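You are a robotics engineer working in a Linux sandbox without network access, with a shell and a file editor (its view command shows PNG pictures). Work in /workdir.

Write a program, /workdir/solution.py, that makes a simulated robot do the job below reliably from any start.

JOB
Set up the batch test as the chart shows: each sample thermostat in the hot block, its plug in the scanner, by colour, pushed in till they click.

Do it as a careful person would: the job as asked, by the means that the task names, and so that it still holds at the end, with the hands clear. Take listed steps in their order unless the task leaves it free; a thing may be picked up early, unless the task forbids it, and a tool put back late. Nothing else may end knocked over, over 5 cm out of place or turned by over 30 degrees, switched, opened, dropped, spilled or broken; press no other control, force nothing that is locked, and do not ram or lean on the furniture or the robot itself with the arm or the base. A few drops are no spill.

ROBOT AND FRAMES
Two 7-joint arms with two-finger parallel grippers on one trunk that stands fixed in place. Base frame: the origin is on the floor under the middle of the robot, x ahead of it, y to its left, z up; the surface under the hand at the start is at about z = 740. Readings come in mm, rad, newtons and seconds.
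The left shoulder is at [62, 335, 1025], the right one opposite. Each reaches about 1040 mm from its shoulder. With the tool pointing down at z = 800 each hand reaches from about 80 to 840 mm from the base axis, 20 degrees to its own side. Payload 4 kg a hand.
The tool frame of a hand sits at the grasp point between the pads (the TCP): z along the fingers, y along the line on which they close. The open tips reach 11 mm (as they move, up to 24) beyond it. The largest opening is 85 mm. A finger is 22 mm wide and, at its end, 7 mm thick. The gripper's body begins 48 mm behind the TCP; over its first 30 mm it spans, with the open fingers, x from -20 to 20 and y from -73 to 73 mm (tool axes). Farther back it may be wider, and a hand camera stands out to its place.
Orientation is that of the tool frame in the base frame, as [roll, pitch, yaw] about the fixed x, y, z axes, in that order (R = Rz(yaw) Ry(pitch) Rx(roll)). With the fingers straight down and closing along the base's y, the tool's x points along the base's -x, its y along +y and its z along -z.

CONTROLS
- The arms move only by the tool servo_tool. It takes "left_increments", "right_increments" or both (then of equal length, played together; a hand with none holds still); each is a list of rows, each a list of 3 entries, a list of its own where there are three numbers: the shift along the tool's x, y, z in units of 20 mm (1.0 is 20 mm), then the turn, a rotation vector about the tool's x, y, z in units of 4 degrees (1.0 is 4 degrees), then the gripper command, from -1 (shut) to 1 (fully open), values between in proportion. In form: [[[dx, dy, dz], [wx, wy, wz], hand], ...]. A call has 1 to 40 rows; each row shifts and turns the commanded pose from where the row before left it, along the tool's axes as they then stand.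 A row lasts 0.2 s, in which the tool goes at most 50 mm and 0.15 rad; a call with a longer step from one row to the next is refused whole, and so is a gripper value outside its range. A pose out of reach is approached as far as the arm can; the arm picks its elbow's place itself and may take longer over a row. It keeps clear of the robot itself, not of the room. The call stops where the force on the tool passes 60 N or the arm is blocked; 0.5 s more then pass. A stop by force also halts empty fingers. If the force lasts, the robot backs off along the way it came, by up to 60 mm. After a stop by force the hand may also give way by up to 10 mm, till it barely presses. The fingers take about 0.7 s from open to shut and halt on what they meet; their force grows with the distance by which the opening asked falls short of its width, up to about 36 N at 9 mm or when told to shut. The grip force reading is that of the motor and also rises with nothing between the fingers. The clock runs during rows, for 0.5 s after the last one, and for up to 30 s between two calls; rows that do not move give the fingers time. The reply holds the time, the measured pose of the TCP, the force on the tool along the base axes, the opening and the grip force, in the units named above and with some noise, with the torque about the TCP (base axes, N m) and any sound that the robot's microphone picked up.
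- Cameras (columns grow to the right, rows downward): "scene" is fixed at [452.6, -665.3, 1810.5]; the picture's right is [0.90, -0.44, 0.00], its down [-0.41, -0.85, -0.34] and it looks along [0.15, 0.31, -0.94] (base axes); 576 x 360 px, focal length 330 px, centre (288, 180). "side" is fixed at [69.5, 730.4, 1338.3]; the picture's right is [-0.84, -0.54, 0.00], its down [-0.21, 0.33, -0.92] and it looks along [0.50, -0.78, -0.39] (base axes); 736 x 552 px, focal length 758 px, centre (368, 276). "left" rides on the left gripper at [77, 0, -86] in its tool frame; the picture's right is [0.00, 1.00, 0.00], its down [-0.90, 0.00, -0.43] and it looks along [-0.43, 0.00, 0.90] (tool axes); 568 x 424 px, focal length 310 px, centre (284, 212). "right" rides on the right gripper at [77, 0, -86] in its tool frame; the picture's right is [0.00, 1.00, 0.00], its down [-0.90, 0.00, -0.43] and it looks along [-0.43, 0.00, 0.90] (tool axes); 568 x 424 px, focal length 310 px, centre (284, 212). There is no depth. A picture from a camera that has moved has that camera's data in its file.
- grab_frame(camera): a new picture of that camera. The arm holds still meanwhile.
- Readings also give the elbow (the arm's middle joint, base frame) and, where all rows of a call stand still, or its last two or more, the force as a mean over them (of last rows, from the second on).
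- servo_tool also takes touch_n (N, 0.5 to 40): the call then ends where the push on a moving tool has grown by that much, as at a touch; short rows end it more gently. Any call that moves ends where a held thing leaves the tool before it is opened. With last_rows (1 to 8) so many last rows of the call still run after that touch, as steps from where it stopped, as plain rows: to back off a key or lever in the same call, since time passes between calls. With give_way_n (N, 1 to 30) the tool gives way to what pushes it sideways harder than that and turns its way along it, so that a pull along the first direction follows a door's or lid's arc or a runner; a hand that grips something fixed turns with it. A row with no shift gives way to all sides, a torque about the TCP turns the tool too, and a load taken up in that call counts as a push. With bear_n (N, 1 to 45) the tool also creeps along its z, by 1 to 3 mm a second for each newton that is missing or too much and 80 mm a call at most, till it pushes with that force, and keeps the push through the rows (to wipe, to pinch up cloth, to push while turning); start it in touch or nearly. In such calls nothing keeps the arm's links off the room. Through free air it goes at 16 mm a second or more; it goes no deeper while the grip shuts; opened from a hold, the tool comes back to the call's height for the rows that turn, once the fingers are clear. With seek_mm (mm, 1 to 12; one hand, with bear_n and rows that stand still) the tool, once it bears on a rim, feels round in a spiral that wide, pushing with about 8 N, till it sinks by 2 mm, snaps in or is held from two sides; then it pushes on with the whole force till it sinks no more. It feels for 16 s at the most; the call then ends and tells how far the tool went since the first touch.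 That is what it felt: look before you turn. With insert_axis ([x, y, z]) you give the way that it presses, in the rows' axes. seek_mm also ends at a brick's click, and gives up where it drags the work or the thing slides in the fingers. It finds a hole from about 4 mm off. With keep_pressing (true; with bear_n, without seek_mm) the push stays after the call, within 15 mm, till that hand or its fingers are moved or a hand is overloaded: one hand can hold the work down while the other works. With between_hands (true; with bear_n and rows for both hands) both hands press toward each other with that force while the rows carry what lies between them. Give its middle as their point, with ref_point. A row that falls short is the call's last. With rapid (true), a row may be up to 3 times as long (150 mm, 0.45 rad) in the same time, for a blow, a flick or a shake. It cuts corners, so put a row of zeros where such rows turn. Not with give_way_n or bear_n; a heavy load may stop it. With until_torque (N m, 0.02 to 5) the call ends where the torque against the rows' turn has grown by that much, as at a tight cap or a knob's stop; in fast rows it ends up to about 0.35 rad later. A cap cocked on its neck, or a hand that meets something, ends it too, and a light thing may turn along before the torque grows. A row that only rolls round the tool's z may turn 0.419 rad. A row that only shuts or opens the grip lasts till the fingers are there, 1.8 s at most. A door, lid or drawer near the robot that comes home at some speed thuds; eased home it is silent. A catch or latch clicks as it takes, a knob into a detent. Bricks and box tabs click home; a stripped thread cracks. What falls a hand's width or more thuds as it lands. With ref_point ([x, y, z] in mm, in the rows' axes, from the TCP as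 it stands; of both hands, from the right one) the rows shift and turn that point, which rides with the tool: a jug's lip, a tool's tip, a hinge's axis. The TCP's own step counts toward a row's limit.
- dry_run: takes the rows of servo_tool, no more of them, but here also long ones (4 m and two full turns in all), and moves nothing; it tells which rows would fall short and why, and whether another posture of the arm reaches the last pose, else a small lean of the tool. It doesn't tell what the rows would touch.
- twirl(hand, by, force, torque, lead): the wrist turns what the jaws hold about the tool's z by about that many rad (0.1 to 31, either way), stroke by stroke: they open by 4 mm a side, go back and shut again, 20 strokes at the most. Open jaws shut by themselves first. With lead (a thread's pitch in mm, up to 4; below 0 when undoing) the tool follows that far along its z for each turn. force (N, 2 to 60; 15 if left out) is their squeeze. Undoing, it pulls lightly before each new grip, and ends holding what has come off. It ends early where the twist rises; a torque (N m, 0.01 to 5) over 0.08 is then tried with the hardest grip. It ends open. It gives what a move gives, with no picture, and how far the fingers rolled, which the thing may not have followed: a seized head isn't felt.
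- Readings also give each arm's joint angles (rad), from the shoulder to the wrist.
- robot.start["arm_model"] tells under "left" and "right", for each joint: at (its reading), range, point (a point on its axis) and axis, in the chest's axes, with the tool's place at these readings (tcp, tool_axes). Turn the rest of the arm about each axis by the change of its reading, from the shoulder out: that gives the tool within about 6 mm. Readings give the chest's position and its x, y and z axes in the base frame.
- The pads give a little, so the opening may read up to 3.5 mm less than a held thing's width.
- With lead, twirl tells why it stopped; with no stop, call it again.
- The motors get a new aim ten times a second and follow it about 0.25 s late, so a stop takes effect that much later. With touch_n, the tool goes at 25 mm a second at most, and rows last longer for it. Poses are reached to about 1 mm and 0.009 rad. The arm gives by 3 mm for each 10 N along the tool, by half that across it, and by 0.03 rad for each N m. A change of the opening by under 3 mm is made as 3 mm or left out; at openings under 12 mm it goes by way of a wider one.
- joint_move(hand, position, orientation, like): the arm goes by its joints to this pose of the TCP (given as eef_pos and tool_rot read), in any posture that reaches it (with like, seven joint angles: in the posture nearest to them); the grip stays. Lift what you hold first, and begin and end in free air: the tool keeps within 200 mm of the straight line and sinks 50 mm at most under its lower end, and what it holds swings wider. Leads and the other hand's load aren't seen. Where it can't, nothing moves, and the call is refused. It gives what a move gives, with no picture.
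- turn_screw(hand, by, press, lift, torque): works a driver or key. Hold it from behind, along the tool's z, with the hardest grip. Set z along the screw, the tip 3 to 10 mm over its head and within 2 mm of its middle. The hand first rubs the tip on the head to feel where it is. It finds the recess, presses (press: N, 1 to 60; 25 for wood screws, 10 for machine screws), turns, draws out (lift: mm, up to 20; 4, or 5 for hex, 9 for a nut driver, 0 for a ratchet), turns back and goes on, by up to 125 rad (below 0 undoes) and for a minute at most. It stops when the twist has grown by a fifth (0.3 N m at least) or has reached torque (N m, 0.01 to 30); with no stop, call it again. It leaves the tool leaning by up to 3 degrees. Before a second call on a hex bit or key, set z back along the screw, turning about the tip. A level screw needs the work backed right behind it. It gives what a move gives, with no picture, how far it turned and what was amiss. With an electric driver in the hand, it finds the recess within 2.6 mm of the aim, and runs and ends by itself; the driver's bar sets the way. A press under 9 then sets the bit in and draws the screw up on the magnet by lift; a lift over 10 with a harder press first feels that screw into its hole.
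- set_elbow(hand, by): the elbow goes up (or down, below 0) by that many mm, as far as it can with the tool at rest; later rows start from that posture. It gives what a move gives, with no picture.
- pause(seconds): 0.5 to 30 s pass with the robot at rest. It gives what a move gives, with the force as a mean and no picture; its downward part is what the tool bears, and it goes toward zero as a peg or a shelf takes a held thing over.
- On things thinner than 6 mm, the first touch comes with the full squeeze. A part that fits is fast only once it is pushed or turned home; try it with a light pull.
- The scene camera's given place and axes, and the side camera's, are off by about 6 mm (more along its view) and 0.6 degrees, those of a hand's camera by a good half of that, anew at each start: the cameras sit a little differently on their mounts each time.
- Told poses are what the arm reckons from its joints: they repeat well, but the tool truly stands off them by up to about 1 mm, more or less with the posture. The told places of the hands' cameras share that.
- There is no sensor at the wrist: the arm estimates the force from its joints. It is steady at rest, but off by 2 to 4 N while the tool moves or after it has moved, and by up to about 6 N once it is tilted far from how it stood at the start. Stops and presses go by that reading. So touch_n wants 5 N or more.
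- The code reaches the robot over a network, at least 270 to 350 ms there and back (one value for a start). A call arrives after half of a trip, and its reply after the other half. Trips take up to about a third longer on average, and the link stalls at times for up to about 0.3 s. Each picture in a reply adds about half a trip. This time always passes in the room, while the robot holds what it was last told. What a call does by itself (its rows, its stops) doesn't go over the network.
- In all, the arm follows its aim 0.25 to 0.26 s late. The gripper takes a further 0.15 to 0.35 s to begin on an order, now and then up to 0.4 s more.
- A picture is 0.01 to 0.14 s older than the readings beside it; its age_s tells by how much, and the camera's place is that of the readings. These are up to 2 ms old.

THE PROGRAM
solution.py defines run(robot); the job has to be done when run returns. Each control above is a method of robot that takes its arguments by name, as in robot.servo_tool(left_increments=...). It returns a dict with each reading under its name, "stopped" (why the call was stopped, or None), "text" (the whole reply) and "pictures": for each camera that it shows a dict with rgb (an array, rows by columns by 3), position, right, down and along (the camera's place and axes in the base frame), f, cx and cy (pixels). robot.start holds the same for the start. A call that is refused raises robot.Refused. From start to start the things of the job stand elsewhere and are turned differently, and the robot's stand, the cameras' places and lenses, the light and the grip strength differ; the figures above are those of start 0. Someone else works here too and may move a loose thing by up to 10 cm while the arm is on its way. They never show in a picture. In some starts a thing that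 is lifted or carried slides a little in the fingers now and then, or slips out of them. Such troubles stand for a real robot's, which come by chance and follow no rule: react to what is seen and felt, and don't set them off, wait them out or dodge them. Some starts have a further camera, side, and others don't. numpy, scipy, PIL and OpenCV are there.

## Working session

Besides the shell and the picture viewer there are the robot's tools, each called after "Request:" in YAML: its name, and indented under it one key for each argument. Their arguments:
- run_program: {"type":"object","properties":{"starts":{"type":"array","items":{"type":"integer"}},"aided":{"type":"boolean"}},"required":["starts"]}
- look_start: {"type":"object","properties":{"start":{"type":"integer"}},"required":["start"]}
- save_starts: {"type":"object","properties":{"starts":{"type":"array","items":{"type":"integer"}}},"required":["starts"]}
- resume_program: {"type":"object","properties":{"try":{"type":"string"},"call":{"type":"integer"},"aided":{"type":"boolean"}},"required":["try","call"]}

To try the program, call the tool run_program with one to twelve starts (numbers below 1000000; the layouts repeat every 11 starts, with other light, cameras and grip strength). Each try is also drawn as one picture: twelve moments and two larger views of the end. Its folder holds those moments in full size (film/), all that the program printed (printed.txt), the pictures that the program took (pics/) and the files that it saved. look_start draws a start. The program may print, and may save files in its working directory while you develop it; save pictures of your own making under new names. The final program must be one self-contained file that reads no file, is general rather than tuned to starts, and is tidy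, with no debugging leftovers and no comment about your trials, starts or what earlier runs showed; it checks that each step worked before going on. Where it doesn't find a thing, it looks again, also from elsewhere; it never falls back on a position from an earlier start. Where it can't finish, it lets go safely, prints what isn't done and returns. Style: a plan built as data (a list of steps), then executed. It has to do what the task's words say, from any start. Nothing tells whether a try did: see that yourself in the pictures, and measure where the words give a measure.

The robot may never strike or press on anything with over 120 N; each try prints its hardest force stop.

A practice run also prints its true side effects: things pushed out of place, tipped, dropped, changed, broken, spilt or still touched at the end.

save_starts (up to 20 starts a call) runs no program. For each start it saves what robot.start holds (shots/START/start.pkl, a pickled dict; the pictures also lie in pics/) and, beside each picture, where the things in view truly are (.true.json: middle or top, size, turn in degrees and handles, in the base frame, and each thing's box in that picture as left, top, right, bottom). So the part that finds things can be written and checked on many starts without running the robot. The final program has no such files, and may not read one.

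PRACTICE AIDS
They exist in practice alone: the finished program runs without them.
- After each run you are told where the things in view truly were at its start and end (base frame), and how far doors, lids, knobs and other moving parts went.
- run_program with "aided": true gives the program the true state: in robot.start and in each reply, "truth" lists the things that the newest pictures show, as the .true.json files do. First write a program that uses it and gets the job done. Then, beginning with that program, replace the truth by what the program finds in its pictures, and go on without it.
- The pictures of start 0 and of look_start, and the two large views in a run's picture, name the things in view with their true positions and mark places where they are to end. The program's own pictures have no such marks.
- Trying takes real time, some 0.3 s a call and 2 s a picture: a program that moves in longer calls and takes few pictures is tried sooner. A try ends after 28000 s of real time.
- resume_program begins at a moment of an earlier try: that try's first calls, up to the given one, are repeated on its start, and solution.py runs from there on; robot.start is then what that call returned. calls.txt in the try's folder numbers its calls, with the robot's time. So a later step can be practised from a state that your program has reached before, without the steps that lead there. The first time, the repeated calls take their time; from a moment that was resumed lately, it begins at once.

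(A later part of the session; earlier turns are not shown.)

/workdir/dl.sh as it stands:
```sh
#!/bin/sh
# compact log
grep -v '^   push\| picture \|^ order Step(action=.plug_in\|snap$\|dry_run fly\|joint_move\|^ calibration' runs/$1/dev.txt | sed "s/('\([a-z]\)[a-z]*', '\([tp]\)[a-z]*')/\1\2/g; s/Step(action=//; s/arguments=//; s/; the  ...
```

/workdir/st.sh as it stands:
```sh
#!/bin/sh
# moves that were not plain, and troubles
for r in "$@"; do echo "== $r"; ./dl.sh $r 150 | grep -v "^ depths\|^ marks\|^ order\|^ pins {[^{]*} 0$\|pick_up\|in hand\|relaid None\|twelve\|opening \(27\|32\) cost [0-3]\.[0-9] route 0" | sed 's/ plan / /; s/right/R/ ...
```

```bash
cd /workdir && cat src/p0_head.py src/p3_arm.py
```

```text
"""Batch test set-up: six sample thermostats into the hot block, their plugs into the scanner.

The job is a list of steps (see make_plan) that run() works through.  Lengths are in mm,
angles in rad.  A frame is a 4 x 4 matrix.  Three kinds of frame are used:
  panel  origin on the bench under the middle of a box's front, x into the box, z up
  end    origin in the middle of the front of a thermostat's or plug's body, x along its nose
  tool   the robot's own tool frame
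A point of the "plan view" is the complex number x + iy in the hot block's panel frame.
"""
import functools
import itertools
from collections import namedtuple

import cv2
import numpy as np
from scipy import ndimage, sparse
from scipy.optimize import least_squares, minimize
from scipy.sparse.csgraph import dijkstra
from scipy.spatial.transform import Rotation

# ----------------------------------------------------------------------------- the equipment

COLOURS = ("red", "orange", "yellow", "green", "blue", "white")    # channels 1 to 6 of the chart
KINDS = ("thermostat", "plug")
NAMES = tuple(itertools.product(COLOURS, KINDS))                   # the twelve ends of the six leads
HANDS = ("left", "right")

Box = namedtuple("Box", "name pitch half_width depth")
BOXES = {"thermostat": Box("hot block", 42.0, 130.0, 112.0),
         "plug": Box("scanner", 38.0, 118.0, 110.0)}
BOX_HEIGHT = 90.0
BOX_SPACING = 280.0        # the scanner stands about this far to the right of the hot block
SOCKET_HEIGHT = 45.0
LABEL_HEIGHT = 71.5
BENCH_HEIGHT = 740.0
BENCH_FRONT = -230.0       # the bench's edges in the hot block's panel frame
BENCH_RIGHT = -680.0
LINK, LINKS = 14.0, 31     # a lead, from the front of one end's body to the other's, as a chain
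BOOT = 30.0                # the cord leaves an end this far, or two links, behind the front of its body

Shape = namedtuple("Shape", "length width height nose")
SHAPES = {"thermostat": Shape(22.0, 18.0, 10.0, 12.0), "plug": Shape(24.0, 13.0, 11.0, 10.0)}

# Chromaticity of each paint after dividing the picture by the bench's colour.
TINTS = {"red": (0.32, -0.165, -0.155), "orange": (0.28, -0.07, -0.21), "yellow": (0.2, 0.025, -0.225),
         "green": (-0.075, 0.1, -0.025), "blue": (-0.14, -0.08, 0.22), "grey": (0.02, -0.04, 0.02)}


def partner(name):
    """The other end of the same lead."""
    return name[0], KINDS[1 - KINDS.index(name[1])]


# ----------------------------------------------------------------------------- geometry

def rot(axis, angle):
    """Rotation matrix about the x (0), y (1) or z (2) axis."""
    c, s = np.cos(angle), np.sin(angle)
    i, j = (axis + 1) % 3, (axis + 2) % 3
    matrix = np.eye(3)
    matrix[i, i], matrix[i, j], matrix[j, i], matrix[j, j] = c, -s, s, c
    return matrix


def frame(position=(0, 0, 0), rotation=np.eye(3)):
    matrix = np.eye(4)
    matrix[:3, :3], matrix[:3, 3] = rotation, position
    return matrix


def level_frame(x, y, z, yaw):
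    return frame((x, y, z), rot(2, yaw))


def inverse(pose):
    return frame(-pose[:3, :3].T @ pose[:3, 3], pose[:3, :3].T)


def apply(pose, points):
    return np.asarray(points, float) @ pose[:3, :3].T + pose[:3, 3]


def shifted(pose, offset):
    """The pose moved by an offset along the base axes."""
    return frame(pose[:3, 3] + offset, pose[:3, :3])


def yaw_of(pose):
    return np.arctan2(pose[1, 0], pose[0, 0])


def wrap(angle):
    return (angle + np.pi) % (2 * np.pi) - np.pi


def turn_between(a, b):
    """Rotation vector from pose a to pose b, in a's axes."""
    return Rotation.from_matrix(a[:3, :3].T @ b[:3, :3]).as_rotvec()


def blend(a, b, share):
    turn = Rotation.from_rotvec(turn_between(a, b) * share).as_matrix()
    return frame(a[:3, 3] + (b[:3, 3] - a[:3, 3]) * share, a[:3, :3] @ turn)


def corners(xs, ys, zs):
    return np.array(list(itertools.product(xs, ys, zs)), float)


def hand_down(yaw, tilt):
    """Fingers down and swung by tilt toward yaw, with the camera on that side, above them."""
    return rot(2, yaw) @ rot(1, -tilt) @ np.diag([1.0, -1.0, -1.0])


def socket_frame(panel, kind, colour):
    """Where an end's frame lies once it is home."""
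    return panel @ frame((0, (2.5 - COLOURS.index(colour)) * BOXES[kind].pitch, SOCKET_HEIGHT))


# ----------------------------------------------------------------------------- the gripper's shape

CAMERA_MOUNT = np.array([77.0, 0.0, -86.0])
CAMERA_LOOK = np.array([-0.43, 0.0, 0.903])


def tip_reach(opening):
    """How far the finger tips stand beyond the TCP."""
    return np.sqrt(57.5 ** 2 - (opening / 2 - 5.7) ** 2) - 33.0


def finger_parts(opening):
    """Both fingers as convex parts; each is two rectangles (half width, y from, y to, z)."""
    gap, tip = opening / 2, tip_reach(opening)
    knuckle = 66.0 + (opening - 30.0) * 0.06
    parts = [((11, gap, gap + 7.5, tip), (11, gap, gap + 7.5, tip - 38)),
             ((8, gap + 6, gap + 12, tip - 2), (8, gap + 6, gap + 16, tip - 36)),
             ((13.5, gap + 1, gap + 20, tip - 37), (13.5, gap + 1, gap + 33, tip - 54)),
             ((19.5, gap + 1, gap + 15, tip - 42), (19.5, 6, 22, -78)),
             ((11, gap + 18, gap + 33, tip - 54), (11, knuckle - 16, knuckle, -72))]
    return [np.vstack([corners((-x, x), (side * y0, side * y1), (z,)) for x, y0, y1, z in part])
            for part in parts for side in (1, -1)]


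@functools.lru_cache(maxsize=None)
def hand_points(opening):
    """Points along the edges of the fingers, the gripper's body, the cameras and the wrist."""
    parts = finger_parts(opening) + [corners((-38, 38), (-38, 38), (-78, -150)),
                                     corners((40, 102), (-20, 20), (-68, -125)),
                                     corners((-48, 95), (-48, 48), (-135, -200)),
                                     corners((-48, 48), (-48, 48), (-200, -340))]
    a, b = np.triu_indices(8, 1)
    return np.vstack([part[a] + (part[b] - part[a]) * share for part in parts for share in np.linspace(0, 1, 5)])


# ----------------------------------------------------------------------------- the arms

SHOULDERS = {"left": np.array([60.0, 330.0, 1025.0]), "right": np.array([60.0, -330.0, 1025.0])}
UPPER_ARM, FOREARM, WRIST_TO_TCP = 420.8, 314.4, 309.5
JOINT_SIGNS = {"left": np.array([-1, 1, 1, 1, 1, 1, 1]), "right": np.array([1, 1, -1, 1, -1, 1, -1])}
JOINT_LIMITS = np.array([3.05, 2.2, 3.05, 2.53, 3.05, 2.04, 3.05])
FULL_OPENING = 85.0


def postures(hand, pose):
    """The postures that reach a pose with the elbow high and room to spare, as (strain, joint angles)."""
    reach = pose[:3, 3] - WRIST_TO_TCP * pose[:3, 2] - SHOULDERS[hand]
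    distance = np.linalg.norm(reach)
    if not 280 < distance < UPPER_ARM + FOREARM - 9 or np.hypot(*reach[:2]) < 180:
        return
    toward = reach / distance
    side = np.array([-toward[1], toward[0], 0]) / np.hypot(*toward[:2])
    along = (UPPER_ARM ** 2 - FOREARM ** 2 + distance ** 2) / (2 * distance)
    for swivel in (0, 0.3, -0.3, 0.6, -0.6, 0.9, -0.9):
        outward = np.cross(toward, side) * np.cos(swivel) + side * np.sin(swivel)
        upper = along * toward + np.sqrt(UPPER_ARM ** 2 - along ** 2) * outward
        turned, angles = np.eye(3), []
        for link in (upper / UPPER_ARM, (reach - upper) / FOREARM, pose[:3, 2]):
            x, y, z = turned.T @ link
            angles += [np.arctan2(y, x), np.arctan2(np.hypot(x, y), z)]
            turned = turned @ rot(2, angles[-2]) @ rot(1, angles[-1])
        angles = np.append(angles, np.arctan2(*(turned.T @ -pose[:3, 0])[1::-1]))
        for joints in (angles, wrap(angles * [1, 1, 1, 1, 1, -1, 1] + [0, 0, 0, 0, np.pi, 0, np.pi])):
            if np.all(np.abs(joints) < JOINT_LIMITS - 0.1):
                yield 2 * swivel ** 2 + joints[4] ** 2 + 0.3 * joints[6] ** 2, JOINT_SIGNS[hand] * joints


def between(poses, step, turn):
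    """The way from the first pose through the others, in steps no longer than given."""
    way = []
    for a, b in zip(poses, poses[1:]):
        count = max(np.linalg.norm(b[:3, 3] - a[:3, 3]) / step, np.linalg.norm(turn_between(a, b)) / turn, 1)
        way += [blend(a, b, share) for share in np.linspace(0, 1, int(np.ceil(count)) + 1)[1:]]
    return way


def in_reach(hand, poses):
    """Whether the hand reaches these poses and the way between them."""
    return (all(any(postures(hand, pose)) for pose in poses)
            and all(any(postures(hand, pose)) for pose in between(poses, 120, 0.6)))


class Trouble(Exception):
    """A step did not work out; the text tells what was seen or felt."""


class Arm:
    """One arm: its latest readings, the pose it was last told, and its moves."""

    def __init__(self, robot, hand):
        self.robot, self.hand = robot, hand
        self.grip, self.clicked = 1.0, False
        self.read(robot.start)
        self.aim = self.pose

    def read(self, reply):
        hand = self.hand
        if f"{hand}_eef_pos" in reply:
            self.pose = frame(reply[f"{hand}_eef_pos"], Rotation.from_euler("xyz", reply[f"{hand}_tool_rot"]).as_matrix())
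            self.force, self.opening = np.array(reply[f"{hand}_wrist_force"]), reply[f"{hand}_opening"]
        self.clicked |= any(word in str(reply.get("heard")) for word in ("snap", "click"))
        return reply

    def rows(self, way):
        return [[(a[:3, :3].T @ (b[:3, 3] - a[:3, 3]) / 20).tolist(), (np.degrees(turn_between(a, b)) / 4).tolist(), self.grip]
                for a, b in zip([self.aim] + way, way)]

    def move(self, *poses, step=45.0, turn=0.14, loaded=False, **options):
        """Go through the poses.  Returns why the arm stopped short, or None."""
        way = between([self.aim, *poses], step, turn)
        for first in range(0, len(way), 40):
            part = way[first:first + 40]
            reply = self.read(self.robot.servo_tool(**{f"{self.hand}_increments": self.rows(part)}, **options))
            if reply["stopped"]:
                self.aim = self.pose
                return reply["stopped"]
            self.aim = part[-1]
        if not loaded:
            miss = np.linalg.norm(self.pose[:3, 3] - self.aim[:3, 3]) + 100 * np.linalg.norm(turn_between(self.pose, self.aim))
            self.aim = blend(self.aim, self.pose, 1.0 if miss > 6 else 0.3)
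            if miss > 20:
                return "the hand fell short"
        return None

    def can_follow(self, poses):
        """Ask the robot whether the hand could go through these poses."""
        reply = self.robot.dry_run(**{f"{self.hand}_increments": self.rows(between([self.aim, *poses], 400, 1.0))})
        return "every row is in reach" in reply["text"]

    def swing_to(self, pose):
        """Go to a pose by the joints, into the posture with the elbow high."""
        _, like = min(postures(self.hand, pose), key=lambda entry: entry[0], default=(0, np.zeros(7)))
        try:
            reply = self.read(self.robot.joint_move(
                hand=self.hand, position=pose[:3, 3].tolist(), like=like.tolist(),
                orientation=Rotation.from_matrix(pose[:3, :3]).as_euler("xyz").tolist()))
        except self.robot.Refused as refusal:
            raise Trouble(f"the {self.hand} arm cannot get there: {refusal}") from refusal
        self.aim = self.pose
        if reply["stopped"]:
            raise Trouble(f"the {self.hand} arm {reply['stopped']}")

    def seek(self, direction, width):
        """Bear lightly along a direction, feeling round for a hole."""
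        self.read(self.robot.servo_tool(**{f"{self.hand}_increments": self.rows([self.aim] * 3)}, bear_n=12, seek_mm=width,
                                        insert_axis=(self.aim[:3, :3].T @ direction).tolist()))
        self.aim = self.pose

    def ask_opening(self, opening):
        """Set the opening for the moves to come."""
        self.grip = float(np.clip(2 * opening / FULL_OPENING - 1, -1, 1))

    def set_opening(self, opening):
        self.ask_opening(opening)
        self.move(self.aim, loaded=True)

    def picture(self):
        reply = self.read(self.robot.grab_frame(camera=self.hand))
        return Picture(reply["pictures"][self.hand], self.pose, self.opening)
```

Request:
run_program:
  starts: [66,67,68,69,70,71,72,73,74,75,76]

```text
start 66: the program ran to its end; ended at 1013 s after 560 calls; force stops 0; side effects: none; picture: runs/032_start66/film.png
truly, at the start (base frame, mm): red test lead middle [530.0, 29.0, 741.0]; red sample thermostat middle [646.0, 3.0, 745.0], turned -113.0 degrees; red test plug middle [627.0, -36.0, 745.0], turned -113.0 degrees; orange test lead middle [686.0, -289.0, 742.0]; orange sample thermostat middle [691.0, -63.0, 745.0], turned -1.0 degrees; orange test plug middle [679.0, -515.0, 745.0], turned 178.0 degrees; yellow test lead middle [705.0, -2.0, 742.0]; yellow sample thermostat middle [819.0, 13.0, 745.0], turned -93.0 degrees; yellow test plug middle [815.0, -30.0, 745.0], turned -93.0 degrees; green test lead middle [597.0, -808.0, 742.0]; green sample thermostat middle [674.0, -718.0, 745.0], turned -51.0 degrees; green test plug middle [700.0, -754.0, 745.0], turned -52.0 degrees; blue test lead middle [584.0, -337.0, 742.0]; blue sample thermostat middle [569.0, -111.0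, 745.0], turned 4.0 degrees; blue test plug middle [599.0, -562.0, 745.0], turned -176.0 degrees; white test lead middle [564.0, -648.0, 742.0]
truly, at the end (base frame, mm): red test lead middle [661.0, -236.0, 765.0]; red sample thermostat middle [720.0, -90.0, 785.0], turned -90.0 degrees; red test plug middle [718.0, -380.0, 785.0], turned -90.0 degrees; orange test lead middle [670.0, -276.0, 753.0]; orange sample thermostat middle [720.0, -132.0, 785.0], turned -90.0 degrees; orange test plug middle [718.0, -418.0, 785.0], turned -90.0 degrees; yellow test lead middle [667.0, -318.0, 765.0]; yellow sample thermostat middle [720.0, -174.0, 785.0], turned -90.0 degrees; yellow test plug middle [717.0, -456.0, 785.0], turned -90.0 degrees; green test lead middle [644.0, -358.0, 759.0]; green sample thermostat middle [720.0, -216.0, 785.0], turned -90.0 degrees; green test plug middle [718.0, -494.0, 785.0], turned -90.0 degrees; blue test lead middle [634.0, -377.0, 753.0]; blue sample thermostat middle [720.0, -258.0, 785.0], turned -90.0 degrees; blue test plug middle [718.0, -532.0, 785.0], turned -90.0 degrees; white test lead middle [644.0, -436.0, 757.0]
INSPECT red thermostat -1.5
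INSPECT yellow thermostat -1.5
All twelve ends are plugged in.

start 67: the program ran to its end; ended at 907 s after 470 calls; force stops 0; side effects: none; picture: runs/032_start67/film.png
truly, at the start (base frame, mm): red test lead middle [515.0, 223.0, 740.0]; red sample thermostat middle [633.0, 240.0, 745.0], turned -92.0 degrees; red test plug middle [629.0, 197.0, 745.0], turned -92.0 degrees; orange test lead middle [688.0, -82.0, 742.0]; orange sample thermostat middle [681.0, 144.0, 745.0], turned 2.0 degrees; orange test plug middle [694.0, -307.0, 745.0], turned -178.0 degrees; yellow test lead middle [559.0, 350.0, 742.0]; yellow sample thermostat middle [673.0, 361.0, 745.0], turned -95.0 degrees; yellow test plug middle [667.0, 317.0, 745.0], turned -95.0 degrees; green test lead middle [646.0, -565.0, 742.0]; green sample thermostat middle [723.0, -475.0, 745.0], turned -51.0 degrees; green test plug middle [749.0, -510.0, 745.0], turned -51.0 degrees; blue test lead middle [591.0, -74.0, 742.0]; blue sample thermostat middle [625.0, 150.0, 745.0], turned -9.0 degrees; blue test plug middle [556.0, -297.0, 745.0], turned 171.0 degrees; white test lead middle [665.0, -428.0, 742.0]
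truly, at the end (base frame, mm): red test lead middle [645.0, 15.0, 757.0]; red sample thermostat middle [720.0, 160.0, 785.0], turned -90.0 degrees; red test plug middle [718.0, -130.0, 785.0], turned -90.0 degrees; orange test lead middle [678.0, -48.0, 754.0]; orange sample thermostat middle [720.0, 118.0, 785.0], turned -90.0 degrees; orange test plug middle [718.0, -168.0, 785.0], turned 13.0 degrees; yellow test lead middle [661.0, -67.0, 764.0]; yellow sample thermostat middle [720.0, 75.0, 785.0], turned -90.0 degrees; yellow test plug middle [717.0, -206.0, 785.0], turned -90.0 degrees; green test lead middle [664.0, -102.0, 762.0]; green sample thermostat middle [720.0, 34.0, 785.0], turned -90.0 degrees; green test plug middle [718.0, -244.0, 785.0], turned -90.0 degrees; blue test lead middle [637.0, -125.0, 753.0]; blue sample thermostat middle [720.0, -8.0, 785.0], turned -90.0 degrees; blue test plug middle [717.0, -282.0, 785.0], turned -90.0 degrees; white test lead middle [663.0, -183.0, 761.0]
All twelve ends are plugged in.

start 68: the program ran to its end; ended at 777 s after 404 calls; force stops 0; side effects: none; picture: runs/032_start68/film.png
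truly, at the start (base frame, mm): red test lead middle [589.0, -193.0, 742.0]; red sample thermostat middle [686.0, -262.0, 745.0], turned -136.0 degrees; red test plug middle [652.0, -291.0, 745.0], turned -136.0 degrees; orange test lead middle [402.0, -517.0, 742.0]; orange sample thermostat middle [582.0, -381.0, 745.0], turned -53.0 degrees; orange test plug middle [221.0, -653.0, 745.0], turned 127.0 degrees; yellow test lead middle [700.0, -199.0, 742.0]; yellow sample thermostat middle [762.0, -285.0, 745.0], turned -139.0 degrees; yellow test plug middle [727.0, -312.0, 745.0], turned -139.0 degrees; green test lead middle [47.0, -772.0, 742.0]; green sample thermostat middle [166.0, -774.0, 745.0], turned -101.0 degrees; green test plug middle [155.0, -816.0, 745.0], turned -102.0 degrees; blue test lead middle [387.0, -401.0, 742.0]; blue sample thermostat middle [520.0, -218.0, 745.0], turned -36.0 degrees; blue test plug middle [254.0, -583.0, 745.0], turned 144.0 degrees; white test lead middle [247.0, -796.0, 742.0]
truly, at the end (base frame, mm): red test lead middle [519.0, -429.0, 765.0]; red sample thermostat middle [658.0, -360.0, 785.0], turned -135.0 degrees; red test plug middle [451.0, -564.0, 785.0], turned -135.0 degrees; orange test lead middle [486.0, -473.0, 754.0]; orange sample thermostat middle [628.0, -390.0, 785.0], turned -134.0 degrees; orange test plug middle [424.0, -591.0, 785.0], turned -135.0 degrees; yellow test lead middle [464.0, -488.0, 764.0]; yellow sample thermostat middle [598.0, -420.0, 785.0], turned -135.0 degrees; yellow test plug middle [397.0, -618.0, 785.0], turned -135.0 degrees; green test lead middle [436.0, -509.0, 768.0]; green sample thermostat middle [569.0, -450.0, 785.0], turned -135.0 degrees; green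 test plug middle [370.0, -645.0, 785.0], turned -135.0 degrees; blue test lead middle [396.0, -504.0, 753.0]; blue sample thermostat middle [539.0, -479.0, 785.0], turned -135.0 degrees; blue test plug middle [343.0, -672.0, 785.0], turned -135.0 degrees; white test lead middle [380.0, -572.0, 764.0]
All twelve ends are plugged in.

start 69: the program ran to its end; ended at 953 s after 466 calls; force stops 0; side effects: none; picture: runs/032_start69/film.png
truly, at the start (base frame, mm): red test lead middle [802.0, -247.0, 742.0]; red sample thermostat middle [892.0, -329.0, 745.0], turned -153.0 degrees; orange test lead middle [491.0, -441.0, 742.0]; orange sample thermostat middle [648.0, -279.0, 745.0], turned -44.0 degrees; orange test plug middle [333.0, -603.0, 745.0], turned 136.0 degrees; yellow test lead middle [765.0, -139.0, 742.0]; yellow sample thermostat middle [843.0, -223.0, 745.0], turned -148.0 degrees; yellow test plug middle [805.0, -245.0, 745.0], turned -148.0 degrees; green test lead middle [208.0, -795.0, 742.0]; green sample thermostat middle [321.0, -832.0, 745.0], turned -118.0 degrees; green test plug middle [298.0, -869.0, 745.0], turned -118.0 degrees; blue test lead middle [435.0, -386.0, 742.0]; blue sample thermostat middle [610.0, -242.0, 745.0], turned -50.0 degrees; blue test plug middle [261.0, -529.0, 745.0], turned 129.0 degrees; white test lead middle [287.0, -652.0, 742.0]; white sample thermostat middle [388.0, -708.0, 745.0], turned -130.0 degrees
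truly, at the end (base frame, mm): red test lead middle [580.0, -339.0, 756.0]; red sample thermostat middle [728.0, -290.0, 785.0], turned -135.0 degrees; red test plug middle [522.0, -493.0, 785.0], turned -135.0 degrees; orange test lead middle [556.0, -397.0, 754.0]; orange sample thermostat middle [699.0, -319.0, 785.0], turned -135.0 degrees; orange test plug middle [495.0, -520.0, 785.0], turned -135.0 degrees; yellow test lead middle [528.0, -410.0, 762.0]; yellow sample thermostat middle [669.0, -349.0, 785.0], turned -135.0 degrees; yellow test plug middle [468.0, -547.0, 786.0], turned -135.0 degrees; green test lead middle [496.0, -432.0, 763.0]; green sample thermostat middle [639.0, -379.0, 785.0], turned -135.0 degrees; green test plug middle [441.0, -574.0, 785.0], turned -135.0 degrees; blue test lead middle [457.0, -435.0, 752.0]; blue sample thermostat middle [610.0, -409.0, 785.0], turned -135.0 degrees; blue test plug middle [414.0, -601.0, 785.0], turned -135.0 degrees; white test lead middle [453.0, -498.0, 763.0]
All twelve ends are plugged in.

start 70: the program ran to its end; ended at 1257 s after 610 calls; force stops 0; side effects: none; picture: runs/032_start70/film.png
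truly, at the start (base frame, mm): red test lead middle [732.0, 305.0, 742.0]; red sample thermostat middle [830.0, 346.0, 745.0], turned -58.0 degrees; red test plug middle [852.0, 308.0, 745.0], turned -58.0 degrees; orange test lead middle [645.0, 6.0, 742.0]; orange sample thermostat middle [634.0, 228.0, 745.0], turned 0.0 degrees; orange test plug middle [660.0, -217.0, 745.0], turned -177.0 degrees; yellow test lead middle [624.0, 479.0, 742.0]; yellow sample thermostat middle [739.0, 477.0, 745.0], turned -102.0 degrees; yellow test plug middle [728.0, 435.0, 745.0], turned -102.0 degrees; green test lead middle [595.0, -422.0, 742.0]; green sample thermostat middle [706.0, -382.0, 745.0], turned -81.0 degrees; green test plug middle [711.0, -425.0, 745.0], turned -81.0 degrees; blue test lead middle [639.0, 7.0, 742.0]; blue sample thermostat middle [684.0, 229.0, 745.0], turned -12.0 degrees; blue test plug middle [591.0, -213.0, 745.0], turned 168.0 degrees; white test lead middle [663.0, -303.0, 742.0]
truly, at the end (base frame, mm): red test lead middle [669.0, 121.0, 764.0]; red sample thermostat middle [720.0, 259.0, 785.0], turned -90.0 degrees; red test plug middle [718.0, -30.0, 785.0], turned -90.0 degrees; orange test lead middle [664.0, 50.0, 755.0]; orange sample thermostat middle [720.0, 218.0, 785.0], turned -90.0 degrees; orange test plug middle [718.0, -68.0, 785.0], turned -90.0 degrees; yellow test lead middle [660.0, 34.0, 767.0]; yellow sample thermostat middle [720.0, 175.0, 785.0], turned -90.0 degrees; yellow test plug middle [718.0, -106.0, 785.0], turned -90.0 degrees; green test lead middle [659.0, -2.0, 761.0]; green sample thermostat middle [720.0, 134.0, 785.0], turned -90.0 degrees; green test plug middle [718.0, -144.0, 785.0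], turned -90.0 degrees; blue test lead middle [644.0, -19.0, 754.0]; blue sample thermostat middle [720.0, 92.0, 785.0], turned -90.0 degrees; blue test plug middle [718.0, -182.0, 785.0], turned -90.0 degrees; white test lead middle [646.0, -75.0, 759.0]
free red plug: the fingers met something on the way down
All twelve ends are plugged in.

start 71: the program ran to its end; ended at 1219 s after 574 calls; force stops 0; side effects: none; picture: runs/032_start71/film.png
truly, at the start (base frame, mm): red test lead middle [539.0, -195.0, 740.0]; red sample thermostat middle [643.0, -251.0, 746.0], turned -129.0 degrees; red test plug middle [615.0, -284.0, 745.0], turned -129.0 degrees; orange test lead middle [403.0, -466.0, 742.0]; orange sample thermostat middle [560.0, -304.0, 745.0], turned -44.0 degrees; orange test plug middle [246.0, -629.0, 745.0], turned 136.0 degrees; yellow test lead middle [723.0, -300.0, 742.0]; yellow sample thermostat middle [828.0, -347.0, 745.0], turned -125.0 degrees; yellow test plug middle [801.0, -382.0, 745.0], turned -125.0 degrees; green test lead middle [229.0, -821.0, 742.0]; green sample thermostat middle [318.0, -899.0, 745.0], turned -142.0 degrees; green test plug middle [282.0, -924.0, 745.0], turned -142.0 degrees; blue test lead middle [360.0, -446.0, 742.0]; blue sample thermostat middle [507.0, -273.0, 745.0], turned -40.0 degrees; blue test plug middle [214.0, -618.0, 745.0], turned 140.0 degrees; white test lead middle [185.0, -646.0, 742.0]
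truly, at the end (base frame, mm): red test lead middle [498.0, -408.0, 758.0]; red sample thermostat middle [658.0, -360.0, 785.0], turned -135.0 degrees; red test plug middle [451.0, -564.0, 785.0], turned -135.0 degrees; orange test lead middle [463.0, -458.0, 754.0]; orange sample thermostat middle [628.0, -390.0, 785.0], turned -135.0 degrees; orange test plug middle [424.0, -591.0, 785.0], turned -135.0 degrees; yellow test lead middle [452.0, -476.0, 767.0]; yellow sample thermostat middle [598.0, -420.0, 785.0], turned -134.0 degrees; yellow test plug middle [397.0, -618.0, 785.0], turned -135.0 degrees; green test lead middle [421.0, -507.0, 765.0]; green sample thermostat middle [545.0, -433.0, 750.0], turned -150.0 degrees; green test plug middle [370.0, -645.0, 785.0], turned -135.0 degrees; blue test lead middle [385.0, -505.0, 753.0]; blue sample thermostat middle [539.0, -479.0, 785.0], turned -135.0 degrees; blue test plug middle [343.0, -671.0, 785.0], turned -135.0 degrees; white test lead middle [354.0, -557.0, 761.0]
plug_in green thermostat: no hand can get at it
plug_in green thermostat: it does not stay in sight and in reach
plug_in green thermostat: it does not stay in sight and in reach
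plug_in green thermostat: it does not stay in sight and in reach
plug_in green thermostat: it does not stay in sight and in reach
plug_in green thermostat: it does not stay in sight and in reach
plug_in green thermostat: it does not stay in sight and in reach
Not done: green thermostat

start 72: the program ran to its end; ended at 842 s after 422 calls; force stops 0; side effects: none; picture: runs/032_start72/film.png
truly, at the start (base frame, mm): red test lead middle [714.0, 287.0, 742.0]; red sample thermostat middle [808.0, 359.0, 745.0], turned -64.0 degrees; red test plug middle [826.0, 319.0, 745.0], turned -64.0 degrees; orange test lead middle [627.0, -80.0, 742.0]; orange sample thermostat middle [618.0, 146.0, 745.0], turned 2.0 degrees; orange test plug middle [636.0, -305.0, 745.0], turned -178.0 degrees; yellow test lead middle [642.0, 267.0, 742.0]; yellow sample thermostat middle [725.0, 347.0, 745.0], turned -57.0 degrees; yellow test plug middle [747.0, 309.0, 745.0], turned -57.0 degrees; green test lead middle [672.0, -429.0, 742.0]; green sample thermostat middle [787.0, -408.0, 745.0], turned -125.0 degrees; green test plug middle [760.0, -443.0, 745.0], turned -125.0 degrees; blue test lead middle [556.0, -74.0, 742.0]; blue sample thermostat middle [569.0, 152.0, 745.0], turned -3.0 degrees; blue test plug middle [544.0, -299.0, 745.0], turned 177.0 degrees; white test lead middle [624.0, -359.0, 742.0]
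truly, at the end (base frame, mm): red test lead middle [671.0, 65.0, 766.0]; red sample thermostat middle [720.0, 210.0, 785.0], turned -90.0 degrees; red test plug middle [718.0, -80.0, 785.0], turned -90.0 degrees; orange test lead middle [673.0, 12.0, 754.0]; orange sample thermostat middle [720.0, 168.0, 785.0], turned -90.0 degrees; orange test plug middle [718.0, -118.0, 785.0], turned -90.0 degrees; yellow test lead middle [672.0, -19.0, 760.0]; yellow sample thermostat middle [720.0, 126.0, 785.0], turned -90.0 degrees; yellow test plug middle [717.0, -156.0, 785.0], turned -90.0 degrees; green test lead middle [658.0, -56.0, 763.0]; green sample thermostat middle [720.0, 84.0, 785.0], turned -90.0 degrees; green test plug middle [718.0, -194.0, 785.0], turned -90.0 degrees; blue test lead middle [628.0, -87.0, 753.0]; blue sample thermostat middle [720.0, 42.0, 785.0], turned -90.0 degrees; blue test plug middle [718.0, -232.0, 785.0], turned -90.0 degrees; white test lead middle [663.0, -132.0, 762.0]
All twelve ends are plugged in.

start 73: the program ran to its end; ended at 865 s after 470 calls; force stops 0; side effects: none; picture: runs/032_start73/film.png
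truly, at the start (base frame, mm): red test lead middle [583.0, 283.0, 749.0]; red sample thermostat middle [672.0, 303.0, 745.0], turned -76.0 degrees; red test plug middle [681.0, 260.0, 745.0], turned -76.0 degrees; orange test lead middle [609.0, -53.0, 742.0]; orange sample thermostat middle [611.0, 173.0, 745.0], turned 0.0 degrees; orange test plug middle [607.0, -278.0, 745.0], turned 179.0 degrees; yellow test lead middle [500.0, 254.0, 737.0]; yellow sample thermostat middle [608.0, 292.0, 745.0], turned -81.0 degrees; yellow test plug middle [612.0, 248.0, 745.0], turned -81.0 degrees; green test lead middle [769.0, -347.0, 742.0]; green sample thermostat middle [883.0, -378.0, 745.0], turned -116.0 degrees; green test plug middle [862.0, -416.0, 745.0], turned -116.0 degrees; blue test lead middle [540.0, -70.0, 742.0]; blue sample thermostat middle [555.0, 156.0, 745.0], turned -4.0 degrees; blue test plug middle [524.0, -295.0, 745.0], turned 176.0 degrees; white test lead middle [663.0, -459.0, 742.0]
truly, at the end (base frame, mm): red test lead middle [657.0, 64.0, 756.0]; red sample thermostat middle [720.0, 209.0, 785.0], turned -90.0 degrees; red test plug middle [718.0, -80.0, 785.0], turned -90.0 degrees; orange test lead middle [671.0, 21.0, 754.0]; orange sample thermostat middle [720.0, 168.0, 785.0], turned -90.0 degrees; orange test plug middle [718.0, -118.0, 785.0], turned -90.0 degrees; yellow test lead middle [666.0, -17.0, 761.0]; yellow sample thermostat middle [720.0, 125.0, 785.0], turned -90.0 degrees; yellow test plug middle [717.0, -156.0, 785.0], turned -90.0 degrees; green test lead middle [662.0, -50.0, 763.0]; green sample thermostat middle [720.0, 84.0, 785.0], turned -90.0 degrees; green test plug middle [718.0, -194.0,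 785.0], turned -90.0 degrees; blue test lead middle [628.0, -91.0, 752.0]; blue sample thermostat middle [720.0, 42.0, 785.0], turned -90.0 degrees; blue test plug middle [717.0, -232.0, 785.0], turned -90.0 degrees; white test lead middle [658.0, -133.0, 764.0]
All twelve ends are plugged in.

start 74: the program ran to its end; ended at 982 s after 506 calls; force stops 0; side effects: none; picture: runs/032_start74/film.png
truly, at the start (base frame, mm): red test lead middle [741.0, -212.0, 742.0]; red sample thermostat middle [842.0, -258.0, 745.0], turned -110.0 degrees; red test plug middle [825.0, -298.0, 745.0], turned -110.0 degrees; orange test lead middle [484.0, -419.0, 742.0]; orange sample thermostat middle [652.0, -271.0, 745.0], turned -46.0 degrees; orange test plug middle [330.0, -584.0, 745.0], turned 132.0 degrees; yellow test lead middle [946.0, -138.0, 742.0]; yellow sample thermostat middle [982.0, -247.0, 745.0], turned -172.0 degrees; yellow test plug middle [939.0, -251.0, 745.0], turned -172.0 degrees; green test lead middle [160.0, -622.0, 742.0]; green sample thermostat middle [258.0, -689.0, 745.0], turned -135.0 degrees; green test plug middle [226.0, -718.0, 745.0], turned -135.0 degrees; blue test lead middle [533.0, -371.0, 742.0]; blue sample thermostat middle [659.0, -185.0, 745.0], turned -35.0 degrees; blue test plug middle [408.0, -557.0, 745.0], turned 146.0 degrees; white test lead middle [275.0, -582.0, 742.0]
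truly, at the end (base frame, mm): red test lead middle [570.0, -339.0, 757.0]; red sample thermostat middle [728.0, -290.0, 785.0], turned -135.0 degrees; red test plug middle [522.0, -493.0, 785.0], turned -135.0 degrees; orange test lead middle [538.0, -391.0, 756.0]; orange sample thermostat middle [699.0, -319.0, 785.0], turned -135.0 degrees; orange test plug middle [495.0, -520.0, 785.0], turned -135.0 degrees; yellow test lead middle [526.0, -405.0, 769.0]; yellow sample thermostat middle [669.0, -349.0, 785.0], turned -135.0 degrees; yellow test plug middle [468.0, -547.0, 786.0], turned -135.0 degrees; green test lead middle [506.0, -437.0, 773.0]; green sample thermostat middle [639.0, -379.0, 785.0], turned -135.0 degrees; green test plug middle [441.0, -574.0, 785.0], turned -135.0 degrees; blue test lead middle [467.0, -432.0, 754.0]; blue sample thermostat middle [610.0, -409.0, 785.0], turned -135.0 degrees; blue test plug middle [414.0, -601.0, 785.0], turned -135.0 degrees; white test lead middle [446.0, -493.0, 767.0]
All twelve ends are plugged in.

start 75: the program ran to its end; ended at 821 s after 425 calls; force stops 0; side effects: none; picture: runs/032_start75/film.png
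truly, at the start (base frame, mm): red test lead middle [665.0, 351.0, 742.0]; red sample thermostat middle [783.0, 366.0, 745.0], turned -93.0 degrees; red test plug middle [778.0, 322.0, 745.0], turned -93.0 degrees; orange test lead middle [653.0, 62.0, 742.0]; orange sample thermostat middle [654.0, 288.0, 745.0], turned 0.0 degrees; orange test plug middle [651.0, -164.0, 745.0], turned 180.0 degrees; yellow test lead middle [578.0, 397.0, 742.0]; yellow sample thermostat middle [659.0, 479.0, 745.0], turned -56.0 degrees; yellow test plug middle [682.0, 441.0, 745.0], turned -56.0 degrees; green test lead middle [536.0, -381.0, 742.0]; green sample thermostat middle [655.0, -382.0, 745.0], turned -100.0 degrees; green test plug middle [643.0, -425.0, 745.0], turned -99.0 degrees; blue test lead middle [578.0, 14.0, 742.0]; blue sample thermostat middle [573.0, 240.0, 745.0], turned 1.0 degrees; blue test plug middle [582.0, -211.0, 745.0], turned -179.0 degrees; white test lead middle [526.0, -338.0, 742.0]
truly, at the end (base frame, mm): red test lead middle [665.0, 113.0, 767.0]; red sample thermostat middle [720.0, 259.0, 785.0], turned -90.0 degrees; red test plug middle [718.0, -30.0, 785.0], turned -90.0 degrees; orange test lead middle [636.0, 65.0, 753.0]; orange sample thermostat middle [720.0, 218.0, 785.0], turned -90.0 degrees; orange test plug middle [718.0, -68.0, 785.0], turned -90.0 degrees; yellow test lead middle [660.0, 34.0, 767.0]; yellow sample thermostat middle [720.0, 175.0, 785.0], turned -90.0 degrees; yellow test plug middle [718.0, -106.0, 785.0], turned -90.0 degrees; green test lead middle [660.0, -4.0, 763.0]; green sample thermostat middle [720.0, 134.0, 785.0], turned -90.0 degrees; green test plug middle [718.0, -144.0, 785.0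], turned -90.0 degrees; blue test lead middle [634.0, -28.0, 754.0]; blue sample thermostat middle [720.0, 91.0, 785.0], turned -90.0 degrees; blue test plug middle [718.0, -182.0, 785.0], turned -90.0 degrees; white test lead middle [642.0, -91.0, 758.0]
All twelve ends are plugged in.

start 76: the program ran to its end; ended at 925 s after 441 calls; force stops 0; side effects: none; picture: runs/032_start76/film.png
truly, at the start (base frame, mm): red test lead middle [757.0, 309.0, 742.0]; red sample thermostat middle [875.0, 324.0, 745.0], turned -93.0 degrees; red test plug middle [870.0, 280.0, 745.0], turned -94.0 degrees; orange test lead middle [618.0, -9.0, 742.0]; orange sample thermostat middle [611.0, 217.0, 745.0], turned 2.0 degrees; orange test plug middle [626.0, -235.0, 745.0], turned -178.0 degrees; yellow test lead middle [605.0, 427.0, 742.0]; yellow sample thermostat middle [720.0, 425.0, 745.0], turned -102.0 degrees; yellow test plug middle [709.0, 383.0, 745.0], turned -102.0 degrees; green test lead middle [570.0, -379.0, 742.0]; green sample thermostat middle [679.0, -425.0, 745.0], turned -124.0 degrees; green test plug middle [653.0, -461.0, 745.0], turned -124.0 degrees; blue test lead middle [593.0, -85.0, 742.0]; blue sample thermostat middle [577.0, 141.0, 745.0], turned 4.0 degrees; blue test plug middle [609.0, -310.0, 745.0], turned -176.0 degrees; white test lead middle [666.0, -309.0, 742.0]
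truly, at the end (base frame, mm): red test lead middle [669.0, 66.0, 767.0]; red sample thermostat middle [720.0, 210.0, 785.0], turned -89.0 degrees; red test plug middle [717.0, -80.0, 785.0], turned -90.0 degrees; orange test lead middle [642.0, 12.0, 753.0]; orange sample thermostat middle [720.0, 168.0, 785.0], turned -90.0 degrees; orange test plug middle [717.0, -118.0, 785.0], turned -90.0 degrees; yellow test lead middle [661.0, -18.0, 765.0]; yellow sample thermostat middle [720.0, 125.0, 785.0], turned -90.0 degrees; yellow test plug middle [718.0, -156.0, 785.0], turned -90.0 degrees; green test lead middle [665.0, -54.0, 763.0]; green sample thermostat middle [720.0, 84.0, 785.0], turned -90.0 degrees; green test plug middle [717.0, -194.0, 785.0], turned -90.0 degrees; blue test lead middle [628.0, -88.0, 753.0]; blue sample thermostat middle [720.0, 42.0, 785.0], turned -90.0 degrees; blue test plug middle [718.0, -232.0, 785.0], turned -90.0 degrees; white test lead middle [670.0, -137.0, 766.0]
All twelve ends are plugged in.
```

```bash
cd /workdir && ./st.sh 032_start71 032_start66 032_start70
```

```text
== 032_start71
 wt R slide (-44-356j) hd 45 tilt 0 op 0 cost 0.2 route 1.65 [-74.-356.j]
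 yp R shift (117+193j) hd 99 tilt 12 op 50 cost 1.0 route 0.56 [117.+223.j]
 yp R slide (112+195j) hd 45 tilt 15 op 0 cost 2.1 route 0.55 [112.+225.j]
 .434 servo_tool R plug_in/perform/home/insert/seek 885.9 [557.5, -443.8, 812.1] 18.0 [-0.4, 0.2, 0.1] stopped in row 3 (right hand): it sank
plug_in green thermostat: it did not stay in its socket
 gt R slide (-29-31j) hd 135 tilt 30 op 0 cost 5.5 route 14.43 [-18.-1.j]
      2 plug_in green thermostat: no hand can get at it
 gt R slide (-28-28j) hd 0 tilt 15 op 0 cost 1.9 route 6.21 [-76.-0.j]
 gt R slide (-28-31j) hd 135 tilt 30 op 0 cost 7.0 route 3.81 [-39.-61.j]
 gt R slide (-25-29j) hd 0 tilt 15 op 0 cost 1.9 route 6.25 [-73.-1.j]
 gt R slide (-28-31j) hd 135 tilt 30 op 0 cost 6.8 route 3.82 [-40.-61.j]
 gt R slide (-25-29j) hd 0 tilt 15 op 0 cost 1.9 route 6.26 [-73.-1.j]
 gt R slide (-28-31j) hd 135 tilt 30 op 0 cost 6.8 route 3.83 [-40.-61.j]
plug_in green thermostat: it does not stay in sight and in reach
 gt R slide (-25-29j) hd 0 tilt 15 op 0 cost 1.9 route 6.25 [-73.-1.j]
 gt R slide (-28-31j) hd 135 tilt 30 op 0 cost 6.8 route 3.82 [-40.-61.j]
 gt R slide (-25-28j) hd 0 tilt 15 op 0 cost 1.9 route 6.25 [-73.-1.j]
 gt R slide (-28-31j) hd 135 tilt 30 op 0 cost 6.8 route 3.82 [-40.-61.j]
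 gt R slide (-26-29j) hd 0 tilt 15 op 0 cost 1.9 route 6.25 [-73.-1.j]
 gt R slide (-29-31j) hd 135 tilt 30 op 0 cost 7.3 route 3.82 [-40.-61.j]
plug_in green thermostat: it does not stay in sight and in reach
 gt R slide (-26-29j) hd 0 tilt 15 op 0 cost 1.9 route 6.25 [-73.-1.j]
 gt R slide (-29-31j) hd 135 tilt 30 op 0 cost 6.8 route 3.83 [-40.-61.j]
 gt R slide (-25-29j) hd 0 tilt 15 op 0 cost 1.9 route 6.25 [-73.-1.j]
 gt R slide (-29-31j) hd 135 tilt 30 op 0 cost 6.8 route 3.82 [-40.-61.j]
 gt R slide (-25-29j) hd 0 tilt 15 op 0 cost 1.9 route 6.25 [-73.-1.j]
 gt R slide (-29-31j) hd 135 tilt 30 op 0 cost 6.8 route 3.81 [-40.-61.j]
plug_in green thermostat: it does not stay in sight and in reach
 gt R slide (-28-28j) hd 0 tilt 15 op 0 cost 1.9 route 6.22 [-76.-1.j]
 gt R slide (-28-31j) hd 135 tilt 30 op 0 cost 6.8 route 3.81 [-40.-61.j]
 gt R slide (-25-29j) hd 0 tilt 15 op 0 cost 1.9 route 6.25 [-73.-1.j]
 gt R slide (-28-31j) hd 135 tilt 30 op 0 cost 6.5 route 3.81 [-40.-61.j]
 gt R slide (-25-29j) hd 0 tilt 15 op 0 cost 1.9 route 6.25 [-73.-1.j]
 gt R slide (-29-31j) hd 135 tilt 30 op 0 cost 6.8 route 3.82 [-40.-61.j]
plug_in green thermostat: it does not stay in sight and in reach
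 gt R slide (-25-28j) hd 0 tilt 15 op 0 cost 1.9 route 6.25 [-73.-1.j]
 gt R slide (-29-31j) hd 135 tilt 30 op 0 cost 7.0 route 3.82 [-40.-61.j]
 gt R slide (-25-29j) hd 0 tilt 15 op 0 cost 1.9 route 6.25 [-73.-1.j]
 gt R slide (-29-31j) hd 135 tilt 30 op 0 cost 7.0 route 3.83 [-40.-61.j]
 gt R slide (-25-28j) hd 0 tilt 15 op 0 cost 1.9 route 6.26 [-73.-1.j]
 gt R slide (-28-31j) hd 135 tilt 30 op 0 cost 6.8 route 3.82 [-39.-61.j]
plug_in green thermostat: it does not stay in sight and in reach
 gt R slide (-25-28j) hd 0 tilt 15 op 0 cost 1.9 route 6.25 [-73.-1.j]
 gt R slide (-29-31j) hd 135 tilt 30 op 0 cost 6.8 route 3.83 [-40.-61.j]
 gt R slide (-25-28j) hd 0 tilt 15 op 0 cost 1.9 route 6.25 [-73.-1.j]
 gt R slide (-28-31j) hd 135 tilt 30 op 0 cost 6.8 route 3.81 [-40.-61.j]
 gt R slide (-25-29j) hd 0 tilt 15 op 0 cost 1.9 route 6.25 [-73.-1.j]
 gt R slide (-28-31j) hd 135 tilt 30 op 0 cost 6.8 route 3.82 [-40.-61.j]
plug_in green thermostat: it does not stay in sight and in reach
Not done: green thermostat
== 032_start66
 op R home (-35-324j) hd -51 tilt 25 op 48 cost 9.0 route 0.00
 ot R shift (-33+137j) hd -3 tilt 12 op 50 cost 0.5 route 1.42 [-81.+109.j]
 ot R shift (-35+125j) hd 1 tilt 12 op 50 cost 0.5 route 1.51 [-82.+97.j]
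 gp R shift (-70-390j) hd 20 tilt 12 op 50 cost 0.5 route 0.73 [-105.-375.j]
 yp R draw (-18+172j) hd -1 tilt 10 op 24 cost 0.4 route 0.99 [-175.+122.j]
 .385 servo_tool R free/perform/draw/relay/move 716.5 [560.4, -69.9, 773.7] 1.3 [-0.9, -0.1, 2.5] stopped in row 5 (right hand): the force on the 
 yp R home (-57+153j) hd 18 tilt 20 op 27 cost 12.0 route 0.00
INSPECT red thermostat -1.5
INSPECT yellow thermostat -1.5
 .545 servo_tool R plug_in/push_from_behind/press/move 988.7 [678.2, -173.2, 790.6] 1.6 [-2.3, 0.0, 6.7] stopped in row 2 (right hand): the arm wa
== 032_start70
 bt R home (-35+76j) hd 57 tilt 30 op 41 cost 9.0 route 0.26
 .109 dry_run line_up R hand would fall short: row 2, 3, 4, 5 (row 2: joint 7 at its end (1 is at the shoulder); short by 52.0 mm and 0.279 rad; a
 op R shift (-63-379j) hd 3 tilt 12 op 50 cost 0.5 route 0.45 [-102.-377.j]
 rp L slide (132+157j) hd -45 tilt 45 op 0 cost 5.8 route 1.30 [172.+226.j]
 rp L draw (-17+131j) hd -16 tilt 25 op 29 cost 2.4 route 2.47 [-70.+331.j]
 .257 servo_tool L free/perform/draw/relay/pinch/come_down/move 485.1 [709.0, 287.3, 776.9] 16.0 [-4.0, 1.1, -0.2] stopped in row 3 (left hand): th
free red plug: the fingers met something on the way down
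 rp L slide (140+151j) hd -45 tilt 45 op 0 cost 5.8 route 1.22 [180.+221.j]
 rt L shift (109+195j) hd -58 tilt 25 op 50 cost 1.1 route 0.48 [109.+225.j]
 .319 servo_tool L plug_in/perform/home/insert/seek 638.8 [699.0, 259.3, 811.3] 18.0 [-1.7, -0.5, -0.5] stopped in row 3 (left hand): it sank 
 rp L home (172+202j) hd 11 tilt 25 op 36 cost 6.5 route 0.05
 wt R draw (-58-438j) hd -0 tilt 10 op 24 cost 0.4 route 0.73 [-175.-438.j]
 pinched anew 0.8
 wt R draw (-94-482j) hd 60 tilt 10 op 24 cost 0.9 route 0.71 [-140.-532.j]
 wt R draw (-155-433j) hd 1 tilt 10 op 24 cost 0.4 route 0.84 [-175.-333.j]
 .432 servo_tool R plug_in/perform/draw/relay/move 870.1 [552.7, -191.9, 765.8] 0.8 [-0.1, -0.7, 3.1] stopped in row 5 (right hand): the force on 
 wt R draw (-165-352j) hd -45 tilt 10 op 24 cost 0.8 route 0.83 [-175.-252.j]
 wt R home (-134-350j) hd -61 tilt 20 op 32 cost 13.5 route 0.00
```

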